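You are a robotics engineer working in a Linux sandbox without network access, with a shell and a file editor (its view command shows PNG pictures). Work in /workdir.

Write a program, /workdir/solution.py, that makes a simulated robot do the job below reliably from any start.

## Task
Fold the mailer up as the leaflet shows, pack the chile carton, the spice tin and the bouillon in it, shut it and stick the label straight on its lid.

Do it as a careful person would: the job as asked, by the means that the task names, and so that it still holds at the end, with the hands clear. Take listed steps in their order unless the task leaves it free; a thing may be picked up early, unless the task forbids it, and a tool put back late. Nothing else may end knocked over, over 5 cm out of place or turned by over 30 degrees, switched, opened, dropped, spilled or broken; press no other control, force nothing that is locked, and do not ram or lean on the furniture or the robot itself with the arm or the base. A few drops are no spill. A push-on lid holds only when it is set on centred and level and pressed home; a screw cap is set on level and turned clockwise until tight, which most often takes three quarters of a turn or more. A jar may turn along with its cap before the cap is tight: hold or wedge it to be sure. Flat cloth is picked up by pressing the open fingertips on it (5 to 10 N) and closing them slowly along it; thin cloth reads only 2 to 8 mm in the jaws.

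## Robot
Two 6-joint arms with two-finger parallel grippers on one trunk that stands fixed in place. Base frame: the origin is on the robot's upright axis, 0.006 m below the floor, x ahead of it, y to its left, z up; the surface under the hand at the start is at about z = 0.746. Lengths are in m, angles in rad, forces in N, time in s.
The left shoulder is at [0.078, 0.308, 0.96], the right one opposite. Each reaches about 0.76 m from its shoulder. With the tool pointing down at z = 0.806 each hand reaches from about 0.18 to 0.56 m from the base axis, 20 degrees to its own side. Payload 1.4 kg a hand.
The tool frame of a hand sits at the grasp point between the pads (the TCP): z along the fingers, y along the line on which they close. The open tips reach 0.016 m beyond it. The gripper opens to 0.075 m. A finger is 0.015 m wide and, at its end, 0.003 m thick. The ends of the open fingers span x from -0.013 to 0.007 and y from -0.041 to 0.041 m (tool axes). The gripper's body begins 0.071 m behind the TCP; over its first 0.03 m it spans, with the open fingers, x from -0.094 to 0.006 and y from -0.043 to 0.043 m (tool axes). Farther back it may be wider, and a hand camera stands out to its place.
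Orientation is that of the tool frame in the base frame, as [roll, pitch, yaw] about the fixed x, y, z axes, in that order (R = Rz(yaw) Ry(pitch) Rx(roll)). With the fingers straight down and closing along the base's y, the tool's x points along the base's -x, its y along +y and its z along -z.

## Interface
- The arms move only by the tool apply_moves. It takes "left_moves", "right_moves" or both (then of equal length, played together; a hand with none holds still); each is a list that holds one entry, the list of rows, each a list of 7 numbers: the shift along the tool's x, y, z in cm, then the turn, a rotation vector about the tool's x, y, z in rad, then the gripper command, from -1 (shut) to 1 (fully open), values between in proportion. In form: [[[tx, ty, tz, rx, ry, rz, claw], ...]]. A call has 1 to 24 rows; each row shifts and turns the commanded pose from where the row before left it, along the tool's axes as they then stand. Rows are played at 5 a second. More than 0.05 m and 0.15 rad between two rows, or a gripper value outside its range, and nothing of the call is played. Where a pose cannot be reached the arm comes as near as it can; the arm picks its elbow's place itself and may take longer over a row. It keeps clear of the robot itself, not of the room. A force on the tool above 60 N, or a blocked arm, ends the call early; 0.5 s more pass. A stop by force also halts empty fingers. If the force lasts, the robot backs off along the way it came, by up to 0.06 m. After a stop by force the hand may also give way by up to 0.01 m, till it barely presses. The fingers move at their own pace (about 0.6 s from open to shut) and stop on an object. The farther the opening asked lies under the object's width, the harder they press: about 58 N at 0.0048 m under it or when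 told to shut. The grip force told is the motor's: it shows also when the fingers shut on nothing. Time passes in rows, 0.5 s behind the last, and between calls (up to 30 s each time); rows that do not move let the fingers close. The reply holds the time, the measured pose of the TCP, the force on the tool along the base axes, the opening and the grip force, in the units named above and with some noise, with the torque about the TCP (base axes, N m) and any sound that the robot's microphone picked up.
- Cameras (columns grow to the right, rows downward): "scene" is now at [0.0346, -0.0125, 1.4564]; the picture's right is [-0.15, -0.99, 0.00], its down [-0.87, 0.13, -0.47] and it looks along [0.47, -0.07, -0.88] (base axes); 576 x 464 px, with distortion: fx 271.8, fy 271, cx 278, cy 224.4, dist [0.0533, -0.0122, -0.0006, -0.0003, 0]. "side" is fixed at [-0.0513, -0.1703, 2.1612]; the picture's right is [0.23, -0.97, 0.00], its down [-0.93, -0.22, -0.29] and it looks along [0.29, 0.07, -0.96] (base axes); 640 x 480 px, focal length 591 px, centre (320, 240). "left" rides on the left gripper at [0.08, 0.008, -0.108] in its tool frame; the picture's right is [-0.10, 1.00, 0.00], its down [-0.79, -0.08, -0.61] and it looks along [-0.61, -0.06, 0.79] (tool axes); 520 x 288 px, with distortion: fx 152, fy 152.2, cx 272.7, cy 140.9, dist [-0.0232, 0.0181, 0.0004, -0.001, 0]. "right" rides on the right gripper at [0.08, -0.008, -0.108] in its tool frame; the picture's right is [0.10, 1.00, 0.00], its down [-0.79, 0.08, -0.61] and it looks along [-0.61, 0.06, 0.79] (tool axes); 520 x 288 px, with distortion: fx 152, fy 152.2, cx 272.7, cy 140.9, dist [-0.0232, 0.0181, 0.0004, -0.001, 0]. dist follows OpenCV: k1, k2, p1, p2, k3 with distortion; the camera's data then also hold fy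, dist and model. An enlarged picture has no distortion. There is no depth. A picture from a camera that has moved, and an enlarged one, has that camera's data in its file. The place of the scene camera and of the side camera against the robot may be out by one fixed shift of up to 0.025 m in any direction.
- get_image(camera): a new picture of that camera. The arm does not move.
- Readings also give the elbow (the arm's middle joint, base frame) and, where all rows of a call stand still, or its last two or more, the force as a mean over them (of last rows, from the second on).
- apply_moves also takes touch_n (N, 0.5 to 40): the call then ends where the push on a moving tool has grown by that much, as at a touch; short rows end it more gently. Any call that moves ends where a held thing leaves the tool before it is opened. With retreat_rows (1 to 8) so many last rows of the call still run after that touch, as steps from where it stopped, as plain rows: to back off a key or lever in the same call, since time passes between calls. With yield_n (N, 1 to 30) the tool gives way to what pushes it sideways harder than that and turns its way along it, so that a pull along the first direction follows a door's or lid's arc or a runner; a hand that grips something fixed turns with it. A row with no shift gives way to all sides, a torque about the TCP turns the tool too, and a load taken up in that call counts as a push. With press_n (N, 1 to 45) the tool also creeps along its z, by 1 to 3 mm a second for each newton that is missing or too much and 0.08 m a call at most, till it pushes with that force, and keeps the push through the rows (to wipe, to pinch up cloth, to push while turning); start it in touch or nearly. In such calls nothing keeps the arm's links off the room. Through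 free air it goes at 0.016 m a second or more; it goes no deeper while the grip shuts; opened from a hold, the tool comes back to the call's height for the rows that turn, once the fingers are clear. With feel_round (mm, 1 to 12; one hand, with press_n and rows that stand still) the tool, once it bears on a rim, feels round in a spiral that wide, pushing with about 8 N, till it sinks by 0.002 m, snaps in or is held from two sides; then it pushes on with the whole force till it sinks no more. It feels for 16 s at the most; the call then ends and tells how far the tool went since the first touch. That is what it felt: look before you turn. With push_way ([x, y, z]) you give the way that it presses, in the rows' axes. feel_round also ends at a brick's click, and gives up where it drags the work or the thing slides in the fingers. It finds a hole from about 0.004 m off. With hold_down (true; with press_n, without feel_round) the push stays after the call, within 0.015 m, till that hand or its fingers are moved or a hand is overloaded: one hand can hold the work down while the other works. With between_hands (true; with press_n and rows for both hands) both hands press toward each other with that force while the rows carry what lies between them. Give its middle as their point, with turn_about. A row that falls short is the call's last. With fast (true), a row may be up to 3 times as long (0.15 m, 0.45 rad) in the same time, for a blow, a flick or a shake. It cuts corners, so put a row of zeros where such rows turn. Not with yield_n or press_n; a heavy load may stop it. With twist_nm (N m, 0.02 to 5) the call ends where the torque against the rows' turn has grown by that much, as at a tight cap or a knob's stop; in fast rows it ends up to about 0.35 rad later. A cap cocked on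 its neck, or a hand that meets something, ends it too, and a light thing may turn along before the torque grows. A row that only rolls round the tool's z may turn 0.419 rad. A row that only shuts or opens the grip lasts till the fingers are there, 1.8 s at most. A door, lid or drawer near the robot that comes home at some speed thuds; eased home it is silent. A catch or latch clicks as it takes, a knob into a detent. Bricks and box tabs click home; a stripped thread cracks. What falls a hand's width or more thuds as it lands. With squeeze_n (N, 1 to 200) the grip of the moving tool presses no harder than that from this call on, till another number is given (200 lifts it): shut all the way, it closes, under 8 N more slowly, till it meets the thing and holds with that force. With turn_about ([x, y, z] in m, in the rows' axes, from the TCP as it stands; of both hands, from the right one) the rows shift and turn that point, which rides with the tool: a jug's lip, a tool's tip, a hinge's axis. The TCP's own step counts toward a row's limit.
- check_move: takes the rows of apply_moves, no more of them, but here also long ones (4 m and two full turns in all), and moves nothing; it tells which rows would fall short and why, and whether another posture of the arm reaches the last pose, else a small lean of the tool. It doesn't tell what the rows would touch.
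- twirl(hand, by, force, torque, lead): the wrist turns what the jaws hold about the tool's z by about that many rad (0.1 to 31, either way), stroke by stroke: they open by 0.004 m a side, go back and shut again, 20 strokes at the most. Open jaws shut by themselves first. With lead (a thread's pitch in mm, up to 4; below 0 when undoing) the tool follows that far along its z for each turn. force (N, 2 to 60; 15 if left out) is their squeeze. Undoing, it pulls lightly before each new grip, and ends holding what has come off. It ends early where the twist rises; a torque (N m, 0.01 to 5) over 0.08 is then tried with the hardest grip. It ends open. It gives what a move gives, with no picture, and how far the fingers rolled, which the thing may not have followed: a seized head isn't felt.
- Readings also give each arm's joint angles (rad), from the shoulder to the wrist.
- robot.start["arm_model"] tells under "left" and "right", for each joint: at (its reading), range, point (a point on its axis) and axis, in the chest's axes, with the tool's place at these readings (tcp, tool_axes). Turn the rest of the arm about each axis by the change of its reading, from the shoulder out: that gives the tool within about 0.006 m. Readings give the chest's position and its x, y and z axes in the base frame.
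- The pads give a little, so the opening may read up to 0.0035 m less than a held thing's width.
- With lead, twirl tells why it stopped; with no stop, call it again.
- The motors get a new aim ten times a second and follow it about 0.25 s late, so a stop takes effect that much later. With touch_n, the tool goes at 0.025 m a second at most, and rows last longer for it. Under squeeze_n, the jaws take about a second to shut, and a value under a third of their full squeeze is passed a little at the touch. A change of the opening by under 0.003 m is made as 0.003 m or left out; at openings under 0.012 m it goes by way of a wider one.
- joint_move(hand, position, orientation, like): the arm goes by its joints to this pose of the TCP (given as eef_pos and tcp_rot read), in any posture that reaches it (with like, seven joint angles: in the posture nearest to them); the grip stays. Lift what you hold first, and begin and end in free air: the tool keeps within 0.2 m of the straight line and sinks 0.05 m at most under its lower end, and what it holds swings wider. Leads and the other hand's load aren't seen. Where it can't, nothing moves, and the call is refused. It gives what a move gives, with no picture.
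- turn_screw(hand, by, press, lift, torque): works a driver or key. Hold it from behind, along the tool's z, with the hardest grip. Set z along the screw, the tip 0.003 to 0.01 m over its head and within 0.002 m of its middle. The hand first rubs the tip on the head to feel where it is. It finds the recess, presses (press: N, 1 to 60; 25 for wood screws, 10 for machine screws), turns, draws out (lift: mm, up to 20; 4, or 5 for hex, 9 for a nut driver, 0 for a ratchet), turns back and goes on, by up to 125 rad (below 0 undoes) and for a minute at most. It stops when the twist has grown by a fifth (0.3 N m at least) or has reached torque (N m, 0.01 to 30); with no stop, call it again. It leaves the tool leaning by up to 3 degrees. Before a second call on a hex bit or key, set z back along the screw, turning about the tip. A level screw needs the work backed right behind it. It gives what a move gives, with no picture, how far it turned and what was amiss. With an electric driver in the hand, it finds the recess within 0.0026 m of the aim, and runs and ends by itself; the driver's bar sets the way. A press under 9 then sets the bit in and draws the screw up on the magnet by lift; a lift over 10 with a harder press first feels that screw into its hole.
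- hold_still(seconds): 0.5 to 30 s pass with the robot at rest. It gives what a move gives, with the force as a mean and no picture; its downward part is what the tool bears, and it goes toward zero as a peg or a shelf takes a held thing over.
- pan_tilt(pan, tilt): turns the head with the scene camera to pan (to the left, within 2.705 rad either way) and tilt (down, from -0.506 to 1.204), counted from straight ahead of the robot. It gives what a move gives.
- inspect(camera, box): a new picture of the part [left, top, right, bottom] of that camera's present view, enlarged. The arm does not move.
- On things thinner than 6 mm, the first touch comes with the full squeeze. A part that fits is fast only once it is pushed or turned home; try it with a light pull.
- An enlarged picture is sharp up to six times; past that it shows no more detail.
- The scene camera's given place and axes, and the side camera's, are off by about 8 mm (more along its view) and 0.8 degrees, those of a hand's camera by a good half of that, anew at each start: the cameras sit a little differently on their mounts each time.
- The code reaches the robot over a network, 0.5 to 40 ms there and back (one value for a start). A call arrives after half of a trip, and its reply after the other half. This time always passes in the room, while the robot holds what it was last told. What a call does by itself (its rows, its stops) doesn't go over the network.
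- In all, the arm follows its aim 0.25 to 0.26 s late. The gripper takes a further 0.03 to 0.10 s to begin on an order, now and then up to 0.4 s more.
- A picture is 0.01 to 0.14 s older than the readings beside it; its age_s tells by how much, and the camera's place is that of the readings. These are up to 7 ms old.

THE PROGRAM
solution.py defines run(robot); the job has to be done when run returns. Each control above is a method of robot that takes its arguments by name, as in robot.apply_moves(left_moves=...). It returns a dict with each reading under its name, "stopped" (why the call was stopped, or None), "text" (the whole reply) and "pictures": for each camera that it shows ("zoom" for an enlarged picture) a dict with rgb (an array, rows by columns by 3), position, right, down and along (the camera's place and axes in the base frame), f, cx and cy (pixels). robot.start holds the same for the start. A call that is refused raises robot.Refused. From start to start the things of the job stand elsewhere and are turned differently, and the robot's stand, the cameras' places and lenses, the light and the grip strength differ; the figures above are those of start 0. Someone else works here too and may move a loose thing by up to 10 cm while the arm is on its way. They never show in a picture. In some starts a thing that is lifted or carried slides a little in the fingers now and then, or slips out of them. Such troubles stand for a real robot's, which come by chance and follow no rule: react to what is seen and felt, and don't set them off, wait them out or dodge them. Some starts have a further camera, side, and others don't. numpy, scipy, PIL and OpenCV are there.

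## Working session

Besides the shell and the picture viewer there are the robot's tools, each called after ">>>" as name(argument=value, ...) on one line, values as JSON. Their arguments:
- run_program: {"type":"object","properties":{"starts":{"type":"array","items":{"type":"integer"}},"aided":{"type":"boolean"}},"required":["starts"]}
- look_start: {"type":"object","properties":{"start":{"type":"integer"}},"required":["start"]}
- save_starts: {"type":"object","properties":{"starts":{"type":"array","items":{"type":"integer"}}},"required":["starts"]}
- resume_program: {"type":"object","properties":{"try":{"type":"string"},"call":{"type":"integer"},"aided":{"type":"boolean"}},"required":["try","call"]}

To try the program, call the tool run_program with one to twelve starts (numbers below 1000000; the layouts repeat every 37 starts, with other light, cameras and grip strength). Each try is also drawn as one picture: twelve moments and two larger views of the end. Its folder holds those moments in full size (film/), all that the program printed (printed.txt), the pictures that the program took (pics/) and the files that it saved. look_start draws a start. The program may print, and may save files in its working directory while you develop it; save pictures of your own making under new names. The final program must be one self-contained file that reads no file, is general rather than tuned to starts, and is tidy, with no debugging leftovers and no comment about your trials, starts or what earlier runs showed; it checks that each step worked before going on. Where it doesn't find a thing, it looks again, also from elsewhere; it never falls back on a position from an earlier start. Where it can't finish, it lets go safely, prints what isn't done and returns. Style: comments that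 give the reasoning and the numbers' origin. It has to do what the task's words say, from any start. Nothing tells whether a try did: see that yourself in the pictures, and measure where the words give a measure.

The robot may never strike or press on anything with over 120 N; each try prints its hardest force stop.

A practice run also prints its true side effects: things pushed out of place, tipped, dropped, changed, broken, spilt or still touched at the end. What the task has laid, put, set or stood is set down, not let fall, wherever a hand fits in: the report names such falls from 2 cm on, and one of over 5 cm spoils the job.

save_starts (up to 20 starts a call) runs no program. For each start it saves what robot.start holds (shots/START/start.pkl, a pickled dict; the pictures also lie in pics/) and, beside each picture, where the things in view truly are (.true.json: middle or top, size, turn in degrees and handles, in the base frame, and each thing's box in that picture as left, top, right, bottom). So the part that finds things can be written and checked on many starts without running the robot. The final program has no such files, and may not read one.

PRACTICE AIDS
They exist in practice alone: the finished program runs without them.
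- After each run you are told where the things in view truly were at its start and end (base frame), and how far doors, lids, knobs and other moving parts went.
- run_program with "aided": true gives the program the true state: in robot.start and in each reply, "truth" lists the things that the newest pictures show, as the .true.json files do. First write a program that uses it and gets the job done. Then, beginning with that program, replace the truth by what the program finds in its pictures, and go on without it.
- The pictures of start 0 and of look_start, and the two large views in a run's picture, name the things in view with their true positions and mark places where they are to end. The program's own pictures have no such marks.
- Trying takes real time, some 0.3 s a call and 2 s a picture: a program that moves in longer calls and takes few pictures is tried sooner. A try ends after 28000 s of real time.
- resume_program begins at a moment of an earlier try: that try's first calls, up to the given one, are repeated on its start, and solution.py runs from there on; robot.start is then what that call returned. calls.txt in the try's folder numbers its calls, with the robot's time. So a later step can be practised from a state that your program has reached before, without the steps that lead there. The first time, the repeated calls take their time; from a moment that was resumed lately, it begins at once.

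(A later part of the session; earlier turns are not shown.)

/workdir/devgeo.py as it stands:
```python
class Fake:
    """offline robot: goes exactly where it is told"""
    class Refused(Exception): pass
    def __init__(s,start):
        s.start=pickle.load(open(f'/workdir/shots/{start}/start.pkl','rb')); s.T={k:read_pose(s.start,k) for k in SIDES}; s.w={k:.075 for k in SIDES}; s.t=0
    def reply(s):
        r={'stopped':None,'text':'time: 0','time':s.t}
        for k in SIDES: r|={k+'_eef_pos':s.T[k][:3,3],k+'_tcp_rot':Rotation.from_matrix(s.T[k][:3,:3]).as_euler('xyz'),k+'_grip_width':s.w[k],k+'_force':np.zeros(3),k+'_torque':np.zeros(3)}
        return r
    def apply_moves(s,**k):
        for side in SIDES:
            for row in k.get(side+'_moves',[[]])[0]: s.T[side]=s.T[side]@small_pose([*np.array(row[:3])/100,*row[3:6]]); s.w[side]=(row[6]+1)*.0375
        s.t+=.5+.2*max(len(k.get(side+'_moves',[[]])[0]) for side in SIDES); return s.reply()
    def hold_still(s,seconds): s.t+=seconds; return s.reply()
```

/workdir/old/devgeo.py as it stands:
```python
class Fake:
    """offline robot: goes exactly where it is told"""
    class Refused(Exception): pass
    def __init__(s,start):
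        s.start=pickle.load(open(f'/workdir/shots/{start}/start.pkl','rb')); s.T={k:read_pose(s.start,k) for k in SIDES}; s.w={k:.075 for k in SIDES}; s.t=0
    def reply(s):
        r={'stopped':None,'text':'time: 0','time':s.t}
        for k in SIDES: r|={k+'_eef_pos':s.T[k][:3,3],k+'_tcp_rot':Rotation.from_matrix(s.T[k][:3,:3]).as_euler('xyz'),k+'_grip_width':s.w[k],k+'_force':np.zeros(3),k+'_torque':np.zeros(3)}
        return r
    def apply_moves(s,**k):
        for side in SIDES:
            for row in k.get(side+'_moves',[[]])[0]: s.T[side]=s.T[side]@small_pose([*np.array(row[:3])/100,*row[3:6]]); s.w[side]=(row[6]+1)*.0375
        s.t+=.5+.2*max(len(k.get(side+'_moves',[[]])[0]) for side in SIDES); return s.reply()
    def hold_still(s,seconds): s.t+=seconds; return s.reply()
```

```bash
cd /workdir && ls && wc -l src/*.py dev.py devgeo.py devjob.py
```

```text
dev.py
devgeo.py
devjob.py
exp
last
mk
old
pics
runs
shots
solution.py
src
start0
tmp
  125 src/10_kin.py
  225 src/15_arm.py
  131 src/20_see.py
  126 src/25_blank.py
   92 src/30_mailer.py
  148 src/35_plan.py
  107 src/45_job.py
  394 src/50_fold.py
   58 src/55_pack.py
  154 src/60_lid.py
   67 src/65_label.py
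  120 dev.py
   14 devgeo.py
   35 devjob.py
 1796 total
```

```bash
cd /workdir && cat src/0*.py src/10_kin.py src/15_arm.py
```

```text
from functools import lru_cache

import cv2
import numpy as np
from scipy.optimize import least_squares
from scipy.spatial.transform import Rotation

SIDES = ("left", "right")
EX, EY, EZ = np.eye(3)
NO_MOVE = np.eye(4)
MM = 0.001
DEG = np.pi / 180


class Trouble(Exception):
    """A step has failed and could not be put right."""


# ---------------------------------------------------------------- geometry

def unit(v):
    v = np.asarray(v, float)
    return v / np.linalg.norm(v)


def turn(axis, angle):
    """Rotation matrix about a unit axis."""
    return cv2.Rodrigues(np.multiply(axis, float(angle)))[0]


def frame(rot=None, pos=(0, 0, 0)):
    out = NO_MOVE.copy()
    if rot is not None:
        out[:3, :3] = rot
    out[:3, 3] = pos
    return out


def inverse(pose):
    return frame(pose[:3, :3].T, -pose[:3, :3].T @ pose[:3, 3])


def carry(pose, points):
    """Points given in the frame `pose`, expressed in its parent frame."""
    return np.asarray(points, float) @ pose[:3, :3].T + pose[:3, 3]


def rotvec(rot):
    return cv2.Rodrigues(np.ascontiguousarray(rot))[0].ravel()


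def small_pose(v):
    """Pose from a shift (first three numbers) and a rotation vector."""
    return frame(cv2.Rodrigues(np.array(v[3:6], float))[0], v[:3])


def blend(a, b, t):
    spin = Rotation.from_matrix(a[:3, :3].T @ b[:3, :3]).as_rotvec()
    return frame(a[:3, :3] @ Rotation.from_rotvec(t * spin).as_matrix(), (1 - t) * a[:3, 3] + t * b[:3, 3])


def shifted(pose, shift):
    return frame(pose[:3, :3], pose[:3, 3] + shift)


def wrap(angle, period=2 * np.pi):
    return (angle + period / 2) % period - period / 2


# -------------------------------------------------------------- kinematics

class Chain:
    """One arm's six joints, built from robot.start["arm_model"]."""

    USED = [0, 1, 3, 4, 5, 6]       # the model's third joint is a dummy
    # In this posture the upper arm is upright and the rest points straight ahead.
    HOME = np.array([0, 0, np.pi / 2, 0, np.pi / 2, 0])

    def __init__(self, model, chest):
        self.limits = np.array(model["range"])[self.USED]
        self.zero = np.array(model["at"])[self.USED]
        self.points = np.array(model["point"])[self.USED] + chest
        self.axes = np.array([unit(model["axis"][i]) for i in self.USED])
        tool = Rotation.from_matrix(np.array(model["tool_axes"]).T).as_matrix()
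        self.tool = frame(tool, np.array(model["tcp"]) + chest)
        self.tool, self.points, self.axes = self.links(self.HOME)
        self.zero = self.HOME
        self.wrist = carry(inverse(self.tool), [self.points[4, 0], *self.points[5, 1:]])

    def links(self, q):
        """Tool pose, and a point and the axis of each joint."""
        rot, pos, points, axes = np.eye(3), np.zeros(3), [], []
        for point, axis, angle in zip(self.points, self.axes, q - self.zero):
            points.append(rot @ point + pos)
            axes.append(rot @ axis)
            rot = rot @ turn(axis, angle)
            pos = points[-1] - rot @ point
        return frame(rot, pos) @ self.tool, np.array(points), np.array(axes)

    def pose(self, q):
        return self.links(q)[0]

    def solve(self, pose):
        """Elbow-up joint angles for a pose, and the least margin (rad) to a limit; below 0 is out of reach."""
        base, shoulder, elbow, pitch, yaw = self.points[:5]
        wrist = carry(pose, self.wrist)
        heading = np.arctan2(wrist[1] - base[1], wrist[0] - base[0])
        rot = turn(EZ, -heading) @ pose[:3, :3]
        dip, swing = np.arctan2(-rot[2, 2], rot[0, 2]), np.arcsin(np.clip(rot[1, 2], -1, 1))
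        rest = turn(EZ, -swing) @ turn(EY, -dip) @ rot @ self.tool[:3, :3].T
        roll = np.arctan2(rest[2, 1], rest[1, 1])
        short = yaw[0] - pitch[0]
        out = np.hypot(*(wrist - base)[:2]) - (shoulder[0] - base[0]) - short * np.cos(dip)
        up = wrist[2] - shoulder[2] + short * np.sin(dip)
        upper, fore, span = elbow[2] - shoulder[2], np.linalg.norm(pitch - elbow), np.hypot(out, up)
        cosine = (span ** 2 - upper ** 2 - fore ** 2) / (2 * upper * fore)
        bend = np.arccos(np.clip(cosine, -1, 1))
        lean = np.arctan2(out, up) - np.arctan2(fore * np.sin(bend), upper + fore * np.cos(bend))
        crook = bend + np.arctan2(pitch[2] - elbow[2], pitch[0] - elbow[0])
        q = np.array([heading * self.axes[0, 2], lean, crook, dip - lean - crook + np.pi / 2,
                      np.pi / 2 + swing * self.axes[4, 2], roll * self.axes[5, 0]])
        margin = min(np.min(q - self.limits[:, 0]), np.min(self.limits[:, 1] - q), 4 * (0.97 - cosine))
        return q, margin


# Every hand pose below is that of the middle of the fingers' end, in the tool's axes.
TIP = frame(pos=(1 * MM, 0, 16 * MM))

# A moving joint trails its command by about this much (rad), which is its friction over its stiffness.
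FRICTION_LAG = np.array([4, 21, 12, 11, 13, 11]) * MM
STIFFNESS = np.array([80, 80, 80, 10, 10, 10])       # N m a rad, from the force readings when pressing on the table

# Expected size of each error of an arm: a shift and a turn of each of its six links (a joint's zero is the
# turn about its axis), joint zeros, play, sag per N m of gravity, and the shift and turn of the camera's mount.
ERROR_SIZES = np.concatenate([np.tile([0.0015] * 3 + [0.008] * 3, 6), [0.015, 0.015, 0.02, 0.04, 0.04, 0.04],
                              [0.003] * 6, [1e-6, 0.0015, 0.0015, 0.008, 0.008, 1e-6], [0.004] * 3 + [0.008] * 3])
MOUNT_ERROR = slice(54, 60)


class Arm:
    """What is known of one arm: its errors, its last reading and the command it holds."""

    def __init__(self, side, start):
        self.side = side
        self.sign = 1 if side == "right" else -1        # its side along the mailer's x
        self.chain = Chain(start["arm_model"][side], np.array(start["chest position"]))
        self.set_errors(np.zeros(len(ERROR_SIZES)))
        self.lag = FRICTION_LAG.copy()
        self.way = np.zeros(6)      # which way each joint was last driven, -1 to 1
        self.trim = np.zeros(6)     # what the readings asked to be added to the command
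        self.push = np.zeros(3)     # the force (N) that the fingertips are to exert
        self.claw = 1.0
        self.read(start)
        self.adopt()

    def read(self, reply):
        rot = Rotation.from_euler("xyz", reply[self.side + "_tcp_rot"]).as_matrix()
        self.told = frame(rot, reply[self.side + "_eef_pos"])
        self.q = self.chain.solve(self.told)[0]
        self.width = reply[self.side + "_grip_width"]
        self.force = np.array(reply.get(self.side + "_mean force", reply[self.side + "_force"]))

    def adopt(self):
        """Take the measured pose as the commanded one, as the robot does after a stop."""
        self.command, self.aim, self.goal = self.told, self.q, self.pose
        self.way, self.trim, self.push = np.zeros(6), np.zeros(6), np.zeros(3)

    def set_errors(self, errors):
        self.errors = errors
        self.offsets = errors[36:42] + np.sum(errors[:36].reshape(6, 6)[:, 3:] * self.chain.axes, axis=1)
        self.bends = [frame(pos=point) @ small_pose(v) @ frame(pos=-point)
                      for point, v in zip(self.chain.points, errors[:36].reshape(6, 6))]

    def weight_torques(self, q):
        """Gravity's torque at each joint, from rough link masses (kg); the calibration scales it."""
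        tool, points, axes = self.chain.links(q)
        places = np.array([points[0], (points[1] + points[2]) / 2, (points[2] + points[3]) / 2, points[4],
                           carry(tool, self.chain.wrist), carry(tool, [-0.04, 0, -0.08])])
        masses = np.triu(np.tile([0, 1.4, 1.0, 0.45, 0.35, 0.7], (6, 1)))
        levers = masses @ places - masses.sum(1)[:, None] * points
        return 9.81 * (axes[:, 1] * levers[:, 0] - axes[:, 0] * levers[:, 1])

    def true_pose(self, q, way=0, torques=None):
        """Where the fingertips truly are at these joint readings."""
        zeros, play, sag = self.errors[36:54].reshape(3, 6)
        angles = q + zeros + play * way + sag * (self.weight_torques(q) if torques is None else torques)
        pose = np.eye(4)
        for bend, point, axis, angle in zip(self.bends, self.chain.points, self.chain.axes, angles - self.chain.zero):
            rot = turn(axis, angle)
            pose = pose @ bend @ frame(rot, point - rot @ point)
        return pose @ self.chain.tool @ TIP

    @property
    def pose(self):
        return self.true_pose(self.q, self.way)

    def angles_for(self, pose, way=0):
        """The joint readings at which the fingertips are truly at this pose, and their margin to the limits."""
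        nominal = pose @ inverse(TIP)
        for _ in range(3):
            q = self.chain.solve(nominal)[0]
            nominal = pose @ inverse(self.true_pose(q, way)) @ self.chain.pose(q)
        return self.chain.solve(nominal)

    def roughly(self, pose):
        """As angles_for, but quicker and to a degree or so: for planning."""
        q, margin = self.chain.solve(pose @ inverse(TIP))
        return q - self.offsets, margin

    def lead_for(self, q, push):
        """How far each joint's command has to lead for the fingertips to exert a force."""
        tool, points, axes = self.chain.links(q)
        return np.cross(axes, (tool @ TIP)[:3, 3] - points) @ push / STIFFNESS

    def row_to(self, q):
        """The row that brings the joints to q: each is led by its friction lag the way it is going."""
        self.way = np.clip(self.way + (q - self.aim) / 0.002, -1, 1)
        self.aim = q
        lead = self.lag * self.way + self.trim + self.lead_for(q, self.push)
        pose = self.chain.pose(np.clip(q + lead, *(self.chain.limits + (0.02, -0.02)).T))
        step, self.command = inverse(self.command) @ pose, pose
        spin = Rotation.from_matrix(step[:3, :3]).as_rotvec()
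        return [*map(float, 100 * step[:3, 3]), *map(float, spin), float(self.claw)]


def halves(row):
    """Two rows that together make this one."""
    shift, spin = np.array(row[:3]) / 2, np.array(row[3:6]) / 2
    later = Rotation.from_rotvec(-spin).apply(shift)
    return [[*map(float, part), *map(float, spin), row[6]] for part in (shift, later)]


def pointing(along, edge):
    """Tool axes with the fingers pointing along one direction and their straight edge (camera side) toward another."""
    z = unit(along)
    x = unit(edge - z * (z @ edge))
    return np.column_stack([x, np.cross(z, x), z])


def claw_for(opening):
    return float(np.clip(opening / 0.0375 - 1, -1, 1))


class Step:
    """A pose for the fingertips, the force (N) and the opening (m) they are to have there, and the fewest rows to it."""

    def __init__(self, pose, push=None, opening=None, rows=1, folds=None):
        self.pose, self.push, self.opening, self.rows, self.folds = pose, push, opening, rows, folds


class Hands:
    """Moves both arms along paths of true fingertip poses."""

    def __init__(self, robot):
        self.robot = robot
        self.arms = {side: Arm(side, robot.start) for side in SIDES}
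        self.left, self.right = self.arms["left"], self.arms["right"]
        self.clicks = 0

    def play(self, rows, **options):
        reply = self.robot.apply_moves(**{arm.side + "_moves": [r] for arm, r in rows.items()}, **options)
        self.clicks += "click" in reply["text"]
        for arm in self.arms.values():
            arm.read(reply)
        short = [arm for arm in rows if arm.side + " hand out of reach" in reply["text"]]
        for arm in self.arms.values() if reply["stopped"] else short:
            self.restate(arm)
        return reply["stopped"] or ("out of reach" if short else None)

    def restate(self, arm):
        """After a stop or a row that fell short the robot's commanded pose is unknown: give it outright."""
        angles = Rotation.from_matrix(arm.told[:3, :3]).as_euler("xyz")
        arm.adopt()
        try:
            arm.read(self.robot.joint_move(hand=arm.side, position=arm.told[:3, 3].tolist(), orientation=angles.tolist()))
        except self.robot.Refused:
            pass

    def press(self, forces, rows=3):
        """Build up or let off the force (N, base axes) that each arm exerts where it stands."""
        return self.move({arm: Step(arm.goal, push=force, rows=rows) for arm, force in forces.items()})

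    def move(self, paths, pace=0.025, by_joints=False, rest=2, **options):
        """Take each arm through its steps (equally many for each), at up to `pace` m a row; tell why it stopped."""
        paths = {arm: [s if isinstance(s, Step) else Step(s) for s in (path if isinstance(path, list) else [path])]
                 for arm, path in paths.items()}
        rows = {arm: [] for arm in paths}
        for steps in zip(*paths.values()):
            legs = [(arm, step, arm.angles_for(step.pose, arm.way)[0]) for arm, step in zip(paths, steps)]
            count = 1
            for arm, step, angles in legs:
                # A row may turn 0.15 rad; 0.1 leaves room for the friction leads changing sides.
                gap = inverse(arm.goal) @ step.pose
                spin = max(np.linalg.norm(rotvec(gap[:3, :3])), *np.abs(angles - arm.aim))
                count = max(count, step.rows, np.linalg.norm(gap[:3, 3]) / pace, spin / 0.1)
            count = int(np.ceil(count))
            for arm, step, angles in legs:
                aim, push, claw = arm.aim, arm.push, arm.claw
                if np.allclose(step.pose, arm.goal):
                    angles = aim
                for t in np.arange(1, count + 1) / count:
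                    if step.push is not None:
                        arm.push = push + t * (step.push - push)
                    if step.opening is not None:
                        arm.claw = claw + t * (claw_for(step.opening) - claw)
                    if by_joints or angles is aim:
                        rows[arm].append(arm.row_to(aim + t * (angles - aim)))
                    else:
                        rows[arm].append(arm.row_to(arm.angles_for(blend(arm.goal, step.pose, t), arm.way)[0]))
                arm.goal = step.pose
        for arm in rows:
            rows[arm] += [[0.0] * 6 + [float(arm.claw)]] * rest
        return self.play_all(rows, **options)

    def play_all(self, rows, **options):
        """Play any number of rows, halving those that are too long for one."""
        steps, todo = [], list(zip(*rows.values()))
        while todo:
            step = todo.pop(0)
            if all(np.linalg.norm(row[:3]) < 4.9 and np.linalg.norm(row[3:6]) < 0.148 for row in step):
                steps.append(step)
            else:
                todo[:0] = zip(*map(halves, step))
        for first in range(0, len(steps), 24):
            stopped = self.play(dict(zip(rows, map(list, zip(*steps[first:first + 24])))), **options)
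            if stopped:
                return stopped
        return None

    def settle(self, *arms, within=0.8 * MM, tries=3):
        """In free air: correct the command by the readings until the fingertips are where they should be."""
        for _ in range(tries):
            off = [arm for arm in arms if np.linalg.norm(arm.pose[:3, 3] - arm.goal[:3, 3]) > within]
            if not off:
                return
            for arm in off:
                error = arm.aim - arm.q
                moves = np.abs(error) > 0.0012
                onward = moves & (error * arm.way > 0)
                arm.trim = np.clip(np.where(onward, arm.trim + error, np.where(moves, 0, arm.trim)), -0.03, 0.03)
                arm.way = np.where(moves & ~onward, np.sign(error), arm.way)
            self.play_all({arm: [arm.row_to(arm.aim), arm.row_to(arm.aim)] for arm in off})

    def grip(self, openings, rows=4, **options):
        """Open the fingers of each arm to a width (m)."""
        for arm, opening in openings.items():
            arm.claw = claw_for(opening)
        return self.play({arm: [[0.0] * 6 + [arm.claw]] * rows for arm in openings}, **options)

cat: 'src/0*.py': No such file or directory
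```

```bash
cd /workdir && cat src/20_see.py src/25_blank.py src/30_mailer.py
```

```text
# ------------------------------------------------------------------ pictures

# Hue and its spread (degrees) and the usual saturation of the coloured things.
COLOURS = {"mailer": (184, 34, 0.53), "chile carton": (4, 22, 0.62), "spice tin": (108, 34, 0.4), "bouillon": (46, 18, 0.75)}


class View:
    """A picture with its camera. `pose` may be replaced by a better one than the camera told."""

    def __init__(self, picture):
        # The brightest tenth of a picture is the pale table top: scaling that to 1 takes out exposure and colour cast.
        colours = picture["rgb"][::3, ::3].reshape(-1, 3).astype(float)
        white = np.median(colours[colours.sum(1) >= np.percentile(colours.sum(1), 90)], axis=0)
        self.rgb = (picture["rgb"] / (white + 1)).astype(np.float32)
        axes = np.column_stack([picture[key] for key in ("right", "down", "along")])
        self.told = frame(Rotation.from_matrix(axes).as_matrix(), picture["position"])
        self.pose = self.told
        self.focal = np.array([picture["f"], picture.get("fy", picture["f"])])
        self.centre = np.array([picture["cx"], picture["cy"]]) - 0.5     # pixel centres lie at halves
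        self.dist = np.array(picture.get("dist", np.zeros(5)), float)
        self.size = np.array(self.rgb.shape[1::-1])
        self.open = np.ones(self.rgb.shape[:2], np.float32)      # 0 where something is in the way

    def project(self, points, pose=None):
        """Pixels of points; those behind or far beside the camera fall outside the picture."""
        local = carry(inverse(self.pose if pose is None else pose), points)
        depth = np.maximum(local[..., 2], 0.45 * np.hypot(local[..., 0], local[..., 1]) + 1e-9)
        x, y = local[..., 0] / depth, local[..., 1] / depth
        k1, k2, p1, p2, k3 = self.dist
        r2 = x * x + y * y
        gain = 1 + r2 * (k1 + r2 * (k2 + r2 * k3))
        bent = [x * gain + 2 * p1 * x * y + p2 * (r2 + 2 * x * x), y * gain + p1 * (r2 + 2 * y * y) + 2 * p2 * x * y]
        return np.stack(bent, -1) * self.focal + self.centre

    def ray(self, pixel):
        """A pixel's direction in the camera's axes, scaled to a depth of one."""
        flat = ((pixel - self.centre) / self.focal).reshape(1, 1, 2)
        return np.append(cv2.undistortPoints(flat, np.eye(3), self.dist), 1)

    def shows(self, pixels, border=1):
        return np.all((pixels >= border) & (pixels <= self.size - 1 - border), axis=-1)

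    def sample(self, pixels, image=None):
        """Bilinear values at a rows x columns x 2 array of pixels."""
        pixels = np.clip(pixels, -9, 9999).astype(np.float32)
        return cv2.remap(self.rgb if image is None else image, pixels[..., 0], pixels[..., 1], cv2.INTER_LINEAR)

    def coloured(self, name):
        """About how much of each pixel has a thing's colour."""
        hue, spread, usual = COLOURS[name]
        hues, saturation, light = cv2.split(cv2.cvtColor(cv2.GaussianBlur(self.rgb, None, 0.6), cv2.COLOR_RGB2HSV))
        saturation *= light / (light + 0.04)        # in the dark it is only noise
        return np.clip((saturation / usual - 0.24) / 0.34, 0, 1) * (np.abs(wrap(hues - hue, 360)) < spread)

    def shrunk(self, image, level):
        return cv2.resize(image, tuple(self.size // level), interpolation=cv2.INTER_AREA)

    def paint(self, shapes, level=1, pose=None):
        """A picture, so many times smaller, of convex shapes: each (points, value), the later over the earlier."""
        size = self.size // level * min(2 * level, 6)
        pixels = (self.project(np.vstack([points for points, _ in shapes]), pose) + 0.5) * size / self.size - 0.5
        corners, first, image = np.int32(16 * pixels), 0, np.zeros(size[::-1], np.uint8)
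        for points, value in shapes:
            cv2.fillConvexPoly(image, cv2.convexHull(corners[first:first + len(points)]), 255 * value, shift=4)
            first += len(points)
        return self.shrunk(image, level) * np.float32(1 / 255)


def soft(image, by=1):
    return cv2.GaussianBlur(image.astype(np.float32), None, by)


def filled(image, width):
    """A mask with its gaps (print, mostly) closed."""
    return cv2.morphologyEx(image, cv2.MORPH_CLOSE, cv2.getStructuringElement(cv2.MORPH_ELLIPSE, (width, width)))


def fit_picture(view, target, draw, steps, spreads, levels, start=None):
    """The changes with which draw(changes, level) is most like the target picture: Gauss-Newton, from coarse to fine.

    `steps` are changes that move an edge by about a pixel, `spreads` how large the changes are expected to be."""
    changes = np.zeros(len(steps)) if start is None else np.array(start, float)
    firmness = 1 / np.square(spreads)
    for level in levels:
        weight, wanted = view.shrunk(view.open, level), view.shrunk(target * view.open, level)
        nudges = np.diag(steps) * level
        slopes = np.array([soft(weight * (draw(changes + nudge, level) - draw(changes - nudge, level))).ravel()
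                           / np.float32(2 * nudge.sum()) for nudge in nudges])
        normal = slopes @ slopes.T + np.diag(firmness)
        for _ in range(3):
            miss = soft(wanted - weight * draw(changes, level)).ravel()
            change = np.linalg.solve(normal + np.diag(0.3 / nudges.sum(0) ** 2), slopes @ miss - firmness * changes)
            changes += np.clip(change, -2 * nudges.sum(0), 2 * nudges.sum(0))
    return changes


def likeness(view, target, drawn, level):
    """How much a drawn shape and the target have in common where the view is open, 0 to 1."""
    wanted, drawn = view.shrunk(target * view.open, level), drawn * view.shrunk(view.open, level)
    return np.minimum(wanted, drawn).sum() / (np.maximum(wanted, drawn).sum() + 1)


def on_table(x, y, yaw, z=0):
    return frame(turn(EZ, yaw), (x, y, z))


def place_of(pose):
    return np.array([*pose[:2, 3], np.arctan2(pose[1, 0], pose[0, 0])])


def best_place(view, marks, z, middle, spans, steps):
    """Try a thing at a grid of places (x, y, turn) on the table, then ever finer around the best.

    A mark is (points on the thing, a picture that is 1 where such points may lie). Gives the score, 0 to 1, and the pose."""
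    def scores(xs, ys, yaw):
        shifts = np.stack(np.meshgrid(xs, ys, z, indexing="ij"), -1).reshape(-1, 1, 3)
        shares = [view.sample(view.project(shifts + points @ turn(EZ, yaw).T), image).mean(1) for points, image in marks]
        return np.prod(shares, axis=0).reshape(len(xs), len(ys))

    for _ in range(3):
        grid = [at + np.arange(-span, span + step / 2, step) for at, span, step in zip(middle, spans, steps)]
        table = np.stack([scores(*grid[:2], yaw) for yaw in grid[2]], -1)
        middle = [values[i] for values, i in zip(grid, np.unravel_index(table.argmax(), table.shape))]
        spans, steps = np.multiply(steps, 1.5), np.divide(steps, 4)
    return table.max(), on_table(*middle, z)


def grid_mm(xs, ys, zs=(0,)):
    return np.array([(x, y, z) for x in xs for y in ys for z in zs]) * MM


# ------------------------------------------------------------ the flat blank

# The mailer's frame: origin in the middle of its floor, x to the right, y toward the lid, z up. The card is 3 mm
# thick. This is the right half of its outline (mm), measured in enlarged pictures.
CARD = 3 * MM
OUTLINE = np.array([
    (10.5, -129.4), (100, -129.4), (100, -127.4), (138, -124.8), (162.5, -111.8), (162.5, -73), (159, -70.5),
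    (166, -68), (166, -63.7), (234.7, -60.5), (234.7, 60.5), (166, 63.7), (166, 68), (159, 70.5), (162.5, 73),
    (162.5, 111.8), (138, 124.8), (100, 127.4), (92, 129.5), (92, 133.7), (104, 136), (115.7, 143.2), (131, 161.3),
    (146, 187), (146, 234.4), (92, 253), (92, 259), (87, 259), (87, 296), (85.4, 304), (80.7, 310.7), (74, 315.3),
    (66, 316.9), (0, 316.9)]) * MM


def outline_points():
    """Points every 4 mm on the long edges of the blank's upper face, with their outward normals."""
    points, normals = [], []
    for a, b in zip(OUTLINE, OUTLINE[1:]):
        length = np.linalg.norm(b - a)
        if length < 11 * MM:
            continue
        dx, dy = (b - a) / length
        for x, y in a + np.outer(np.arange(4 * MM, length - 3 * MM, 4 * MM), (dx, dy)):
            if x > 0.23 and 0.018 < abs(y) < 0.052:     # the locking tabs stand out here
                continue
            points += [(x, y, CARD / 2), (-x, y, CARD / 2)]
            normals += [(dy, -dx, 0), (-dy, -dx, 0)]
    return np.array(points), np.array(normals)


EDGE_POINTS, EDGE_NORMALS = outline_points()


def card_edges(view, points, normals, reach):
    """Seek the step from teal card to pale table across each outline point, within `reach` pixels.

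    Gives which were found, their pixels and the search directions."""
    pixels = view.project(points)
    along = view.project(points + np.cross(normals, EZ) * MM) - pixels
    across = along[:, ::-1] * (-1, 1) / (np.linalg.norm(along, axis=1, keepdims=True) + 1e-12)
    across *= np.sign(np.sum((view.project(points + normals * MM) - pixels) * across, axis=1, keepdims=True))
    steps = np.arange(-reach - 3, reach + 3.1, 0.5)
    line = pixels[:, None] + steps[None, :, None] * across[:, None]
    red, green, _ = np.moveaxis(view.sample(line), -1, 0)
    teal = (green - red) / (green + red + 0.05)
    first = np.argmax(teal[:, :-12] - teal[:, 12:] + teal[:, 4:-8] - teal[:, 8:-4], axis=1)
    rows, last = np.arange(len(first)), first + 12
    # Green less red is linear in the light, so its half-way point is the edge however blurred the picture is.
    window = (green - red)[rows[:, None], first[:, None] + np.arange(13)]
    inside, outside = window[:, :2].mean(1, keepdims=True), window[:, -2:].mean(1, keepdims=True)
    share = np.clip((window - outside) / (inside - outside + 1e-6), 0, 1)
    offset = steps[first] + (share.sum(1) - 0.5) / 2
    found = (view.shows(line[rows, first]) & view.shows(line[rows, last]) & (teal[rows, first] > 0.15)
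             & (np.abs(teal[rows, last]) < 0.08) & (red[rows, last] > 1.5 * red[rows, first]))
    return found, pixels + offset[:, None] * across, across


def locate_camera(view, blank):
    """Move view.pose until the flat blank lies on its picture: roughly by its area, then finely by its outline.

    Gives the covariance of that pose (as for small_pose), or None if too little of the outline fits."""
    points, normals = carry(blank.pose, EDGE_POINTS), EDGE_NORMALS @ blank.pose[:3, :3].T
    guess, shapes = view.pose, [(carry(blank.pose, panel[3] + CARD / 2 * EZ), 1) for panel in PANELS.values()]
    pixel = np.repeat([np.linalg.norm(guess[:3, 3] - blank.pose[:3, 3]), 1], 3) / view.focal[0]
    change = fit_picture(view, view.coloured("mailer"), lambda v, level: view.paint(shapes, level, guess @ small_pose(v)),
                         pixel, np.repeat([0.03, 0.06], 3), (24, 24, 12, 12, 6, 3))
    pull = np.array([8] * 3 + [3] * 3)       # a weak pull toward the guess, for views of a single edge
    for reach in (8, 4, 3):
        found, pixels, across = card_edges(view, points, normals, reach)
        if found.sum() < 60:
            return None

        def misses(v):
            gaps = view.project(points[found], guess @ small_pose(v)) - pixels[found]
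            return np.concatenate([np.sum(gaps * across[found], axis=1), pull * v])

        fit = least_squares(misses, change, loss="cauchy", f_scale=reach / 6, x_scale=0.01, max_nfev=25)
        change = fit.x
        view.pose = guess @ small_pose(change)
    if np.percentile(np.abs(fit.fun), 80) > 0.9:
        return None
    return np.linalg.inv(fit.jac.T @ fit.jac) * 0.6 ** 2      # neighbouring points err alike: count 0.6 px each


def finger_apex(views, near):
    """The pixel of the shut fingers' end: they are what stays dark in all of a hand's pictures."""
    left, top = int(near[0]) - 20, int(near[1]) - 14
    light = np.percentile([view.rgb[top:top + 34, left:left + 41, 1] for view in views], 80, axis=0)
    light = cv2.resize(light, None, fx=8, fy=8, interpolation=cv2.INTER_LINEAR)
    limit = (np.percentile(light[-40:], 10) + np.percentile(light[:40], 20)) / 2
    _, labels, stats, _ = cv2.connectedComponentsWithStats((light < limit).astype(np.uint8))
    rows, columns = np.nonzero(labels == 1 + np.argmax(stats[1:, cv2.CC_STAT_AREA]))
    return np.array([left + (columns[rows < rows.min() + 16].mean() + 0.5) / 8, top + rows.min() / 8]) - 0.5


def fit_errors(shots, mailer, tips):
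    """Find both arms' errors and the blank's pose from hand pictures of it.

    A shot is (arm, joint readings, ways, camera mount, the camera's pose against the blank, its covariance);
    tips gives for each arm a list of (point on the fingers, its ray in the camera)."""
    arms = list(tips)
    slack = np.diag([0.0004] * 3 + [0.0025] * 3) ** 2       # what the error model leaves out
    weights = [np.linalg.cholesky(np.linalg.inv(shot[5] + slack)).T for shot in shots]
    torques = [shot[0].weight_torques(shot[1]) for shot in shots]
    mounts = {shot[0]: shot[3] for shot in shots}

    def placed(x):
        return mailer @ small_pose([*(0.02 * x[-4:-1]), 0, 0, 0.05 * x[-1]])

    def misses(x):
        out = [x]
        for arm, errors in zip(arms, x[:-4].reshape(len(arms), -1) * ERROR_SIZES):
            arm.set_errors(errors)
            for point, ray in tips[arm]:
                seen = carry(inverse(mounts[arm] @ small_pose(errors[MOUNT_ERROR])), point)
                out.append((seen - ray * seen[2])[:2] / 0.0003)
        blank = placed(x)
        for (arm, q, way, mount, camera, _), weight, torque in zip(shots, weights, torques):
            gap = inverse(blank @ camera) @ arm.true_pose(q, way, torque) @ mount @ small_pose(arm.errors[MOUNT_ERROR])
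            out.append(weight @ np.concatenate([gap[:3, 3], rotvec(gap[:3, :3])]))
        return np.concatenate(out)

    fit = least_squares(misses, np.zeros(len(arms) * len(ERROR_SIZES) + 4), method="lm", ftol=1e-4)
    left_over = misses(fit.x)[-6 * len(shots):].reshape(-1, 6)
    return placed(fit.x), np.linalg.norm(left_over, axis=1)


# ------------------------------------------------------- the mailer's panels

def oblong(x0, x1, y0, y1):
    return [(x0, y0), (x1, y0), (x1, y1), (x0, y1)]


def list_panels():
    """For each panel: its parent, a point on their crease, the way it lies from there, and its corners (flat, mm)."""
    panels = {
        "floor": (None, (0, 0), EX, oblong(-103.3, 103.3, -66.5, 66.5)),
        "front wall": ("floor", (0, -66.5), -EY, oblong(-100, 100, -129.4, -66.5)),
        "back wall": ("floor", (0, 66.5), EY, oblong(-100, 100, 66.5, 129.5)),
        "lid": ("back wall", (0, 129.5), EY, oblong(-92, 92, 129.5, 259)),
        "tuck flap": ("lid", (0, 259), EY, [(-87, 259), (87, 259), (87, 299), (80.7, 310.7), (69, 316.9),
                                            (-69, 316.9), (-80.7, 310.7), (-87, 299)])}
    ear = np.array([(100, 70.5), (162.5, 70.5), (162.5, 111.8), (138, 124.8), (100, 127.4)])
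    wing = [(92, 133.7), (104, 136), (115.7, 143.2), (131, 161.3), (146, 187), (146, 234.4), (92, 253)]
    for side, sign in (("left ", -1), ("right ", 1)):
        for name, parent, crease, corners in (
                ("front ear", "front wall", 100, ear * (1, -1)), ("back ear", "back wall", 100, ear),
                ("outer wall", "floor", 103.3, oblong(103.3, 166.3, -68, 68)),
                ("wall top", side + "outer wall", 166.3, oblong(166.3, 173.2, -63.7, 63.7)),
                ("inner wall", side + "wall top", 173.2, [(173.2, -63.4), (234.7, -60.5), (234.7, 60.5), (173.2, 63.4)]),
                ("lid wing", "lid", 92, wing)):
            panels[side + name] = (parent, (sign * crease, 0), sign * EX, np.multiply(corners, (sign, 1)))
    return {name: (parent, np.append(crease, 0) * MM, np.cross(way, EZ), np.pad(corners, ((0, 0), (0, 1))) * MM)
            for name, (parent, crease, way, corners) in panels.items()}


PANELS = list_panels()


def panel_skin(name):
    """A panel's two faces, and its narrow sides: each with its outward normal and whether it is a crease."""
    corners = PANELS[name][3]
    creases = [panel[1:3] for other, panel in PANELS.items() if name in (other, panel[0]) and other != "floor"]
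    sides = []
    for a, b in zip(corners, np.roll(corners, -1, axis=0)):
        normal = np.cross(b - a, EZ)
        creased = any(np.abs(np.cross([a, b] - point, axis)).max() < MM for point, axis in creases)
        sides.append((np.array([end + up * CARD * EZ for end in (a, b) for up in (-0.5, 0.5)]),
                      normal * np.sign(normal @ (a - corners.mean(0))), creased))
    return (corners - CARD / 2 * EZ, corners + CARD / 2 * EZ), sides


SKINS = {name: panel_skin(name) for name in PANELS}


@lru_cache(maxsize=512)
def folded_frames(angles):
    frames = {None: NO_MOVE}
    for angle, (name, (parent, crease, axis, _)) in zip(angles, PANELS.items()):
        rot = turn(axis, angle * DEG)
        frames[name] = frames[parent] @ frame(rot, crease - rot @ crease)
    return frames


class Mailer:
    """Where the mailer is and how far each crease is folded (degrees)."""

    def __init__(self, pose, angles=None):
        self.pose = pose
        self.angles = dict.fromkeys(PANELS, 0.0) | (angles or {})

    def folded(self, folds=None):
        """For each panel, the pose that takes its flat coordinates to the mailer's, with some creases set otherwise."""
        return folded_frames(tuple((self.angles | (folds or {})).values()))

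    def corners(self, folds=None, inset=0):
        """The corners of all panels in the mailer's frame, drawn in toward each panel's middle by a share."""
        frames = self.folded(folds)
        return np.vstack([carry(frames[name], (1 - inset) * panel[3] + inset * panel[3].mean(0)) for name, panel in PANELS.items()])

    def looks(self, eye):
        """The shapes that show from a point, from far to near. The card is teal (1) but for its cut edges (0)."""
        frames, layers = self.folded(), []
        for name, (faces, sides) in SKINS.items():
            pose = self.pose @ frames[name]
            seen_from = (eye - pose[:3, 3]) @ pose[:3, :3]
            shapes = [(side, int(creased)) for side, normal, creased in sides if normal @ (seen_from - side[0]) > 0]
            shapes.append((faces[int(seen_from[2] > 0)], 1))
            layers.append((carry(pose, faces[0].mean(0))[2], [(carry(pose, points), value) for points, value in shapes]))
        return [shape for _, shapes in sorted(layers, key=lambda layer: layer[0]) for shape in shapes]

    def hand(self, at, rot, part=(0, 0, 0)):
        """The hand's pose with a part of it (mm from the middle of the tips) at a point (mm, the mailer's axes)."""
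        return self.pose @ frame(rot, np.multiply(at, MM)) @ frame(pos=np.multiply(part, -MM))

    def way(self, vector):
        return self.pose[:3, :3] @ np.asarray(vector, float)
```

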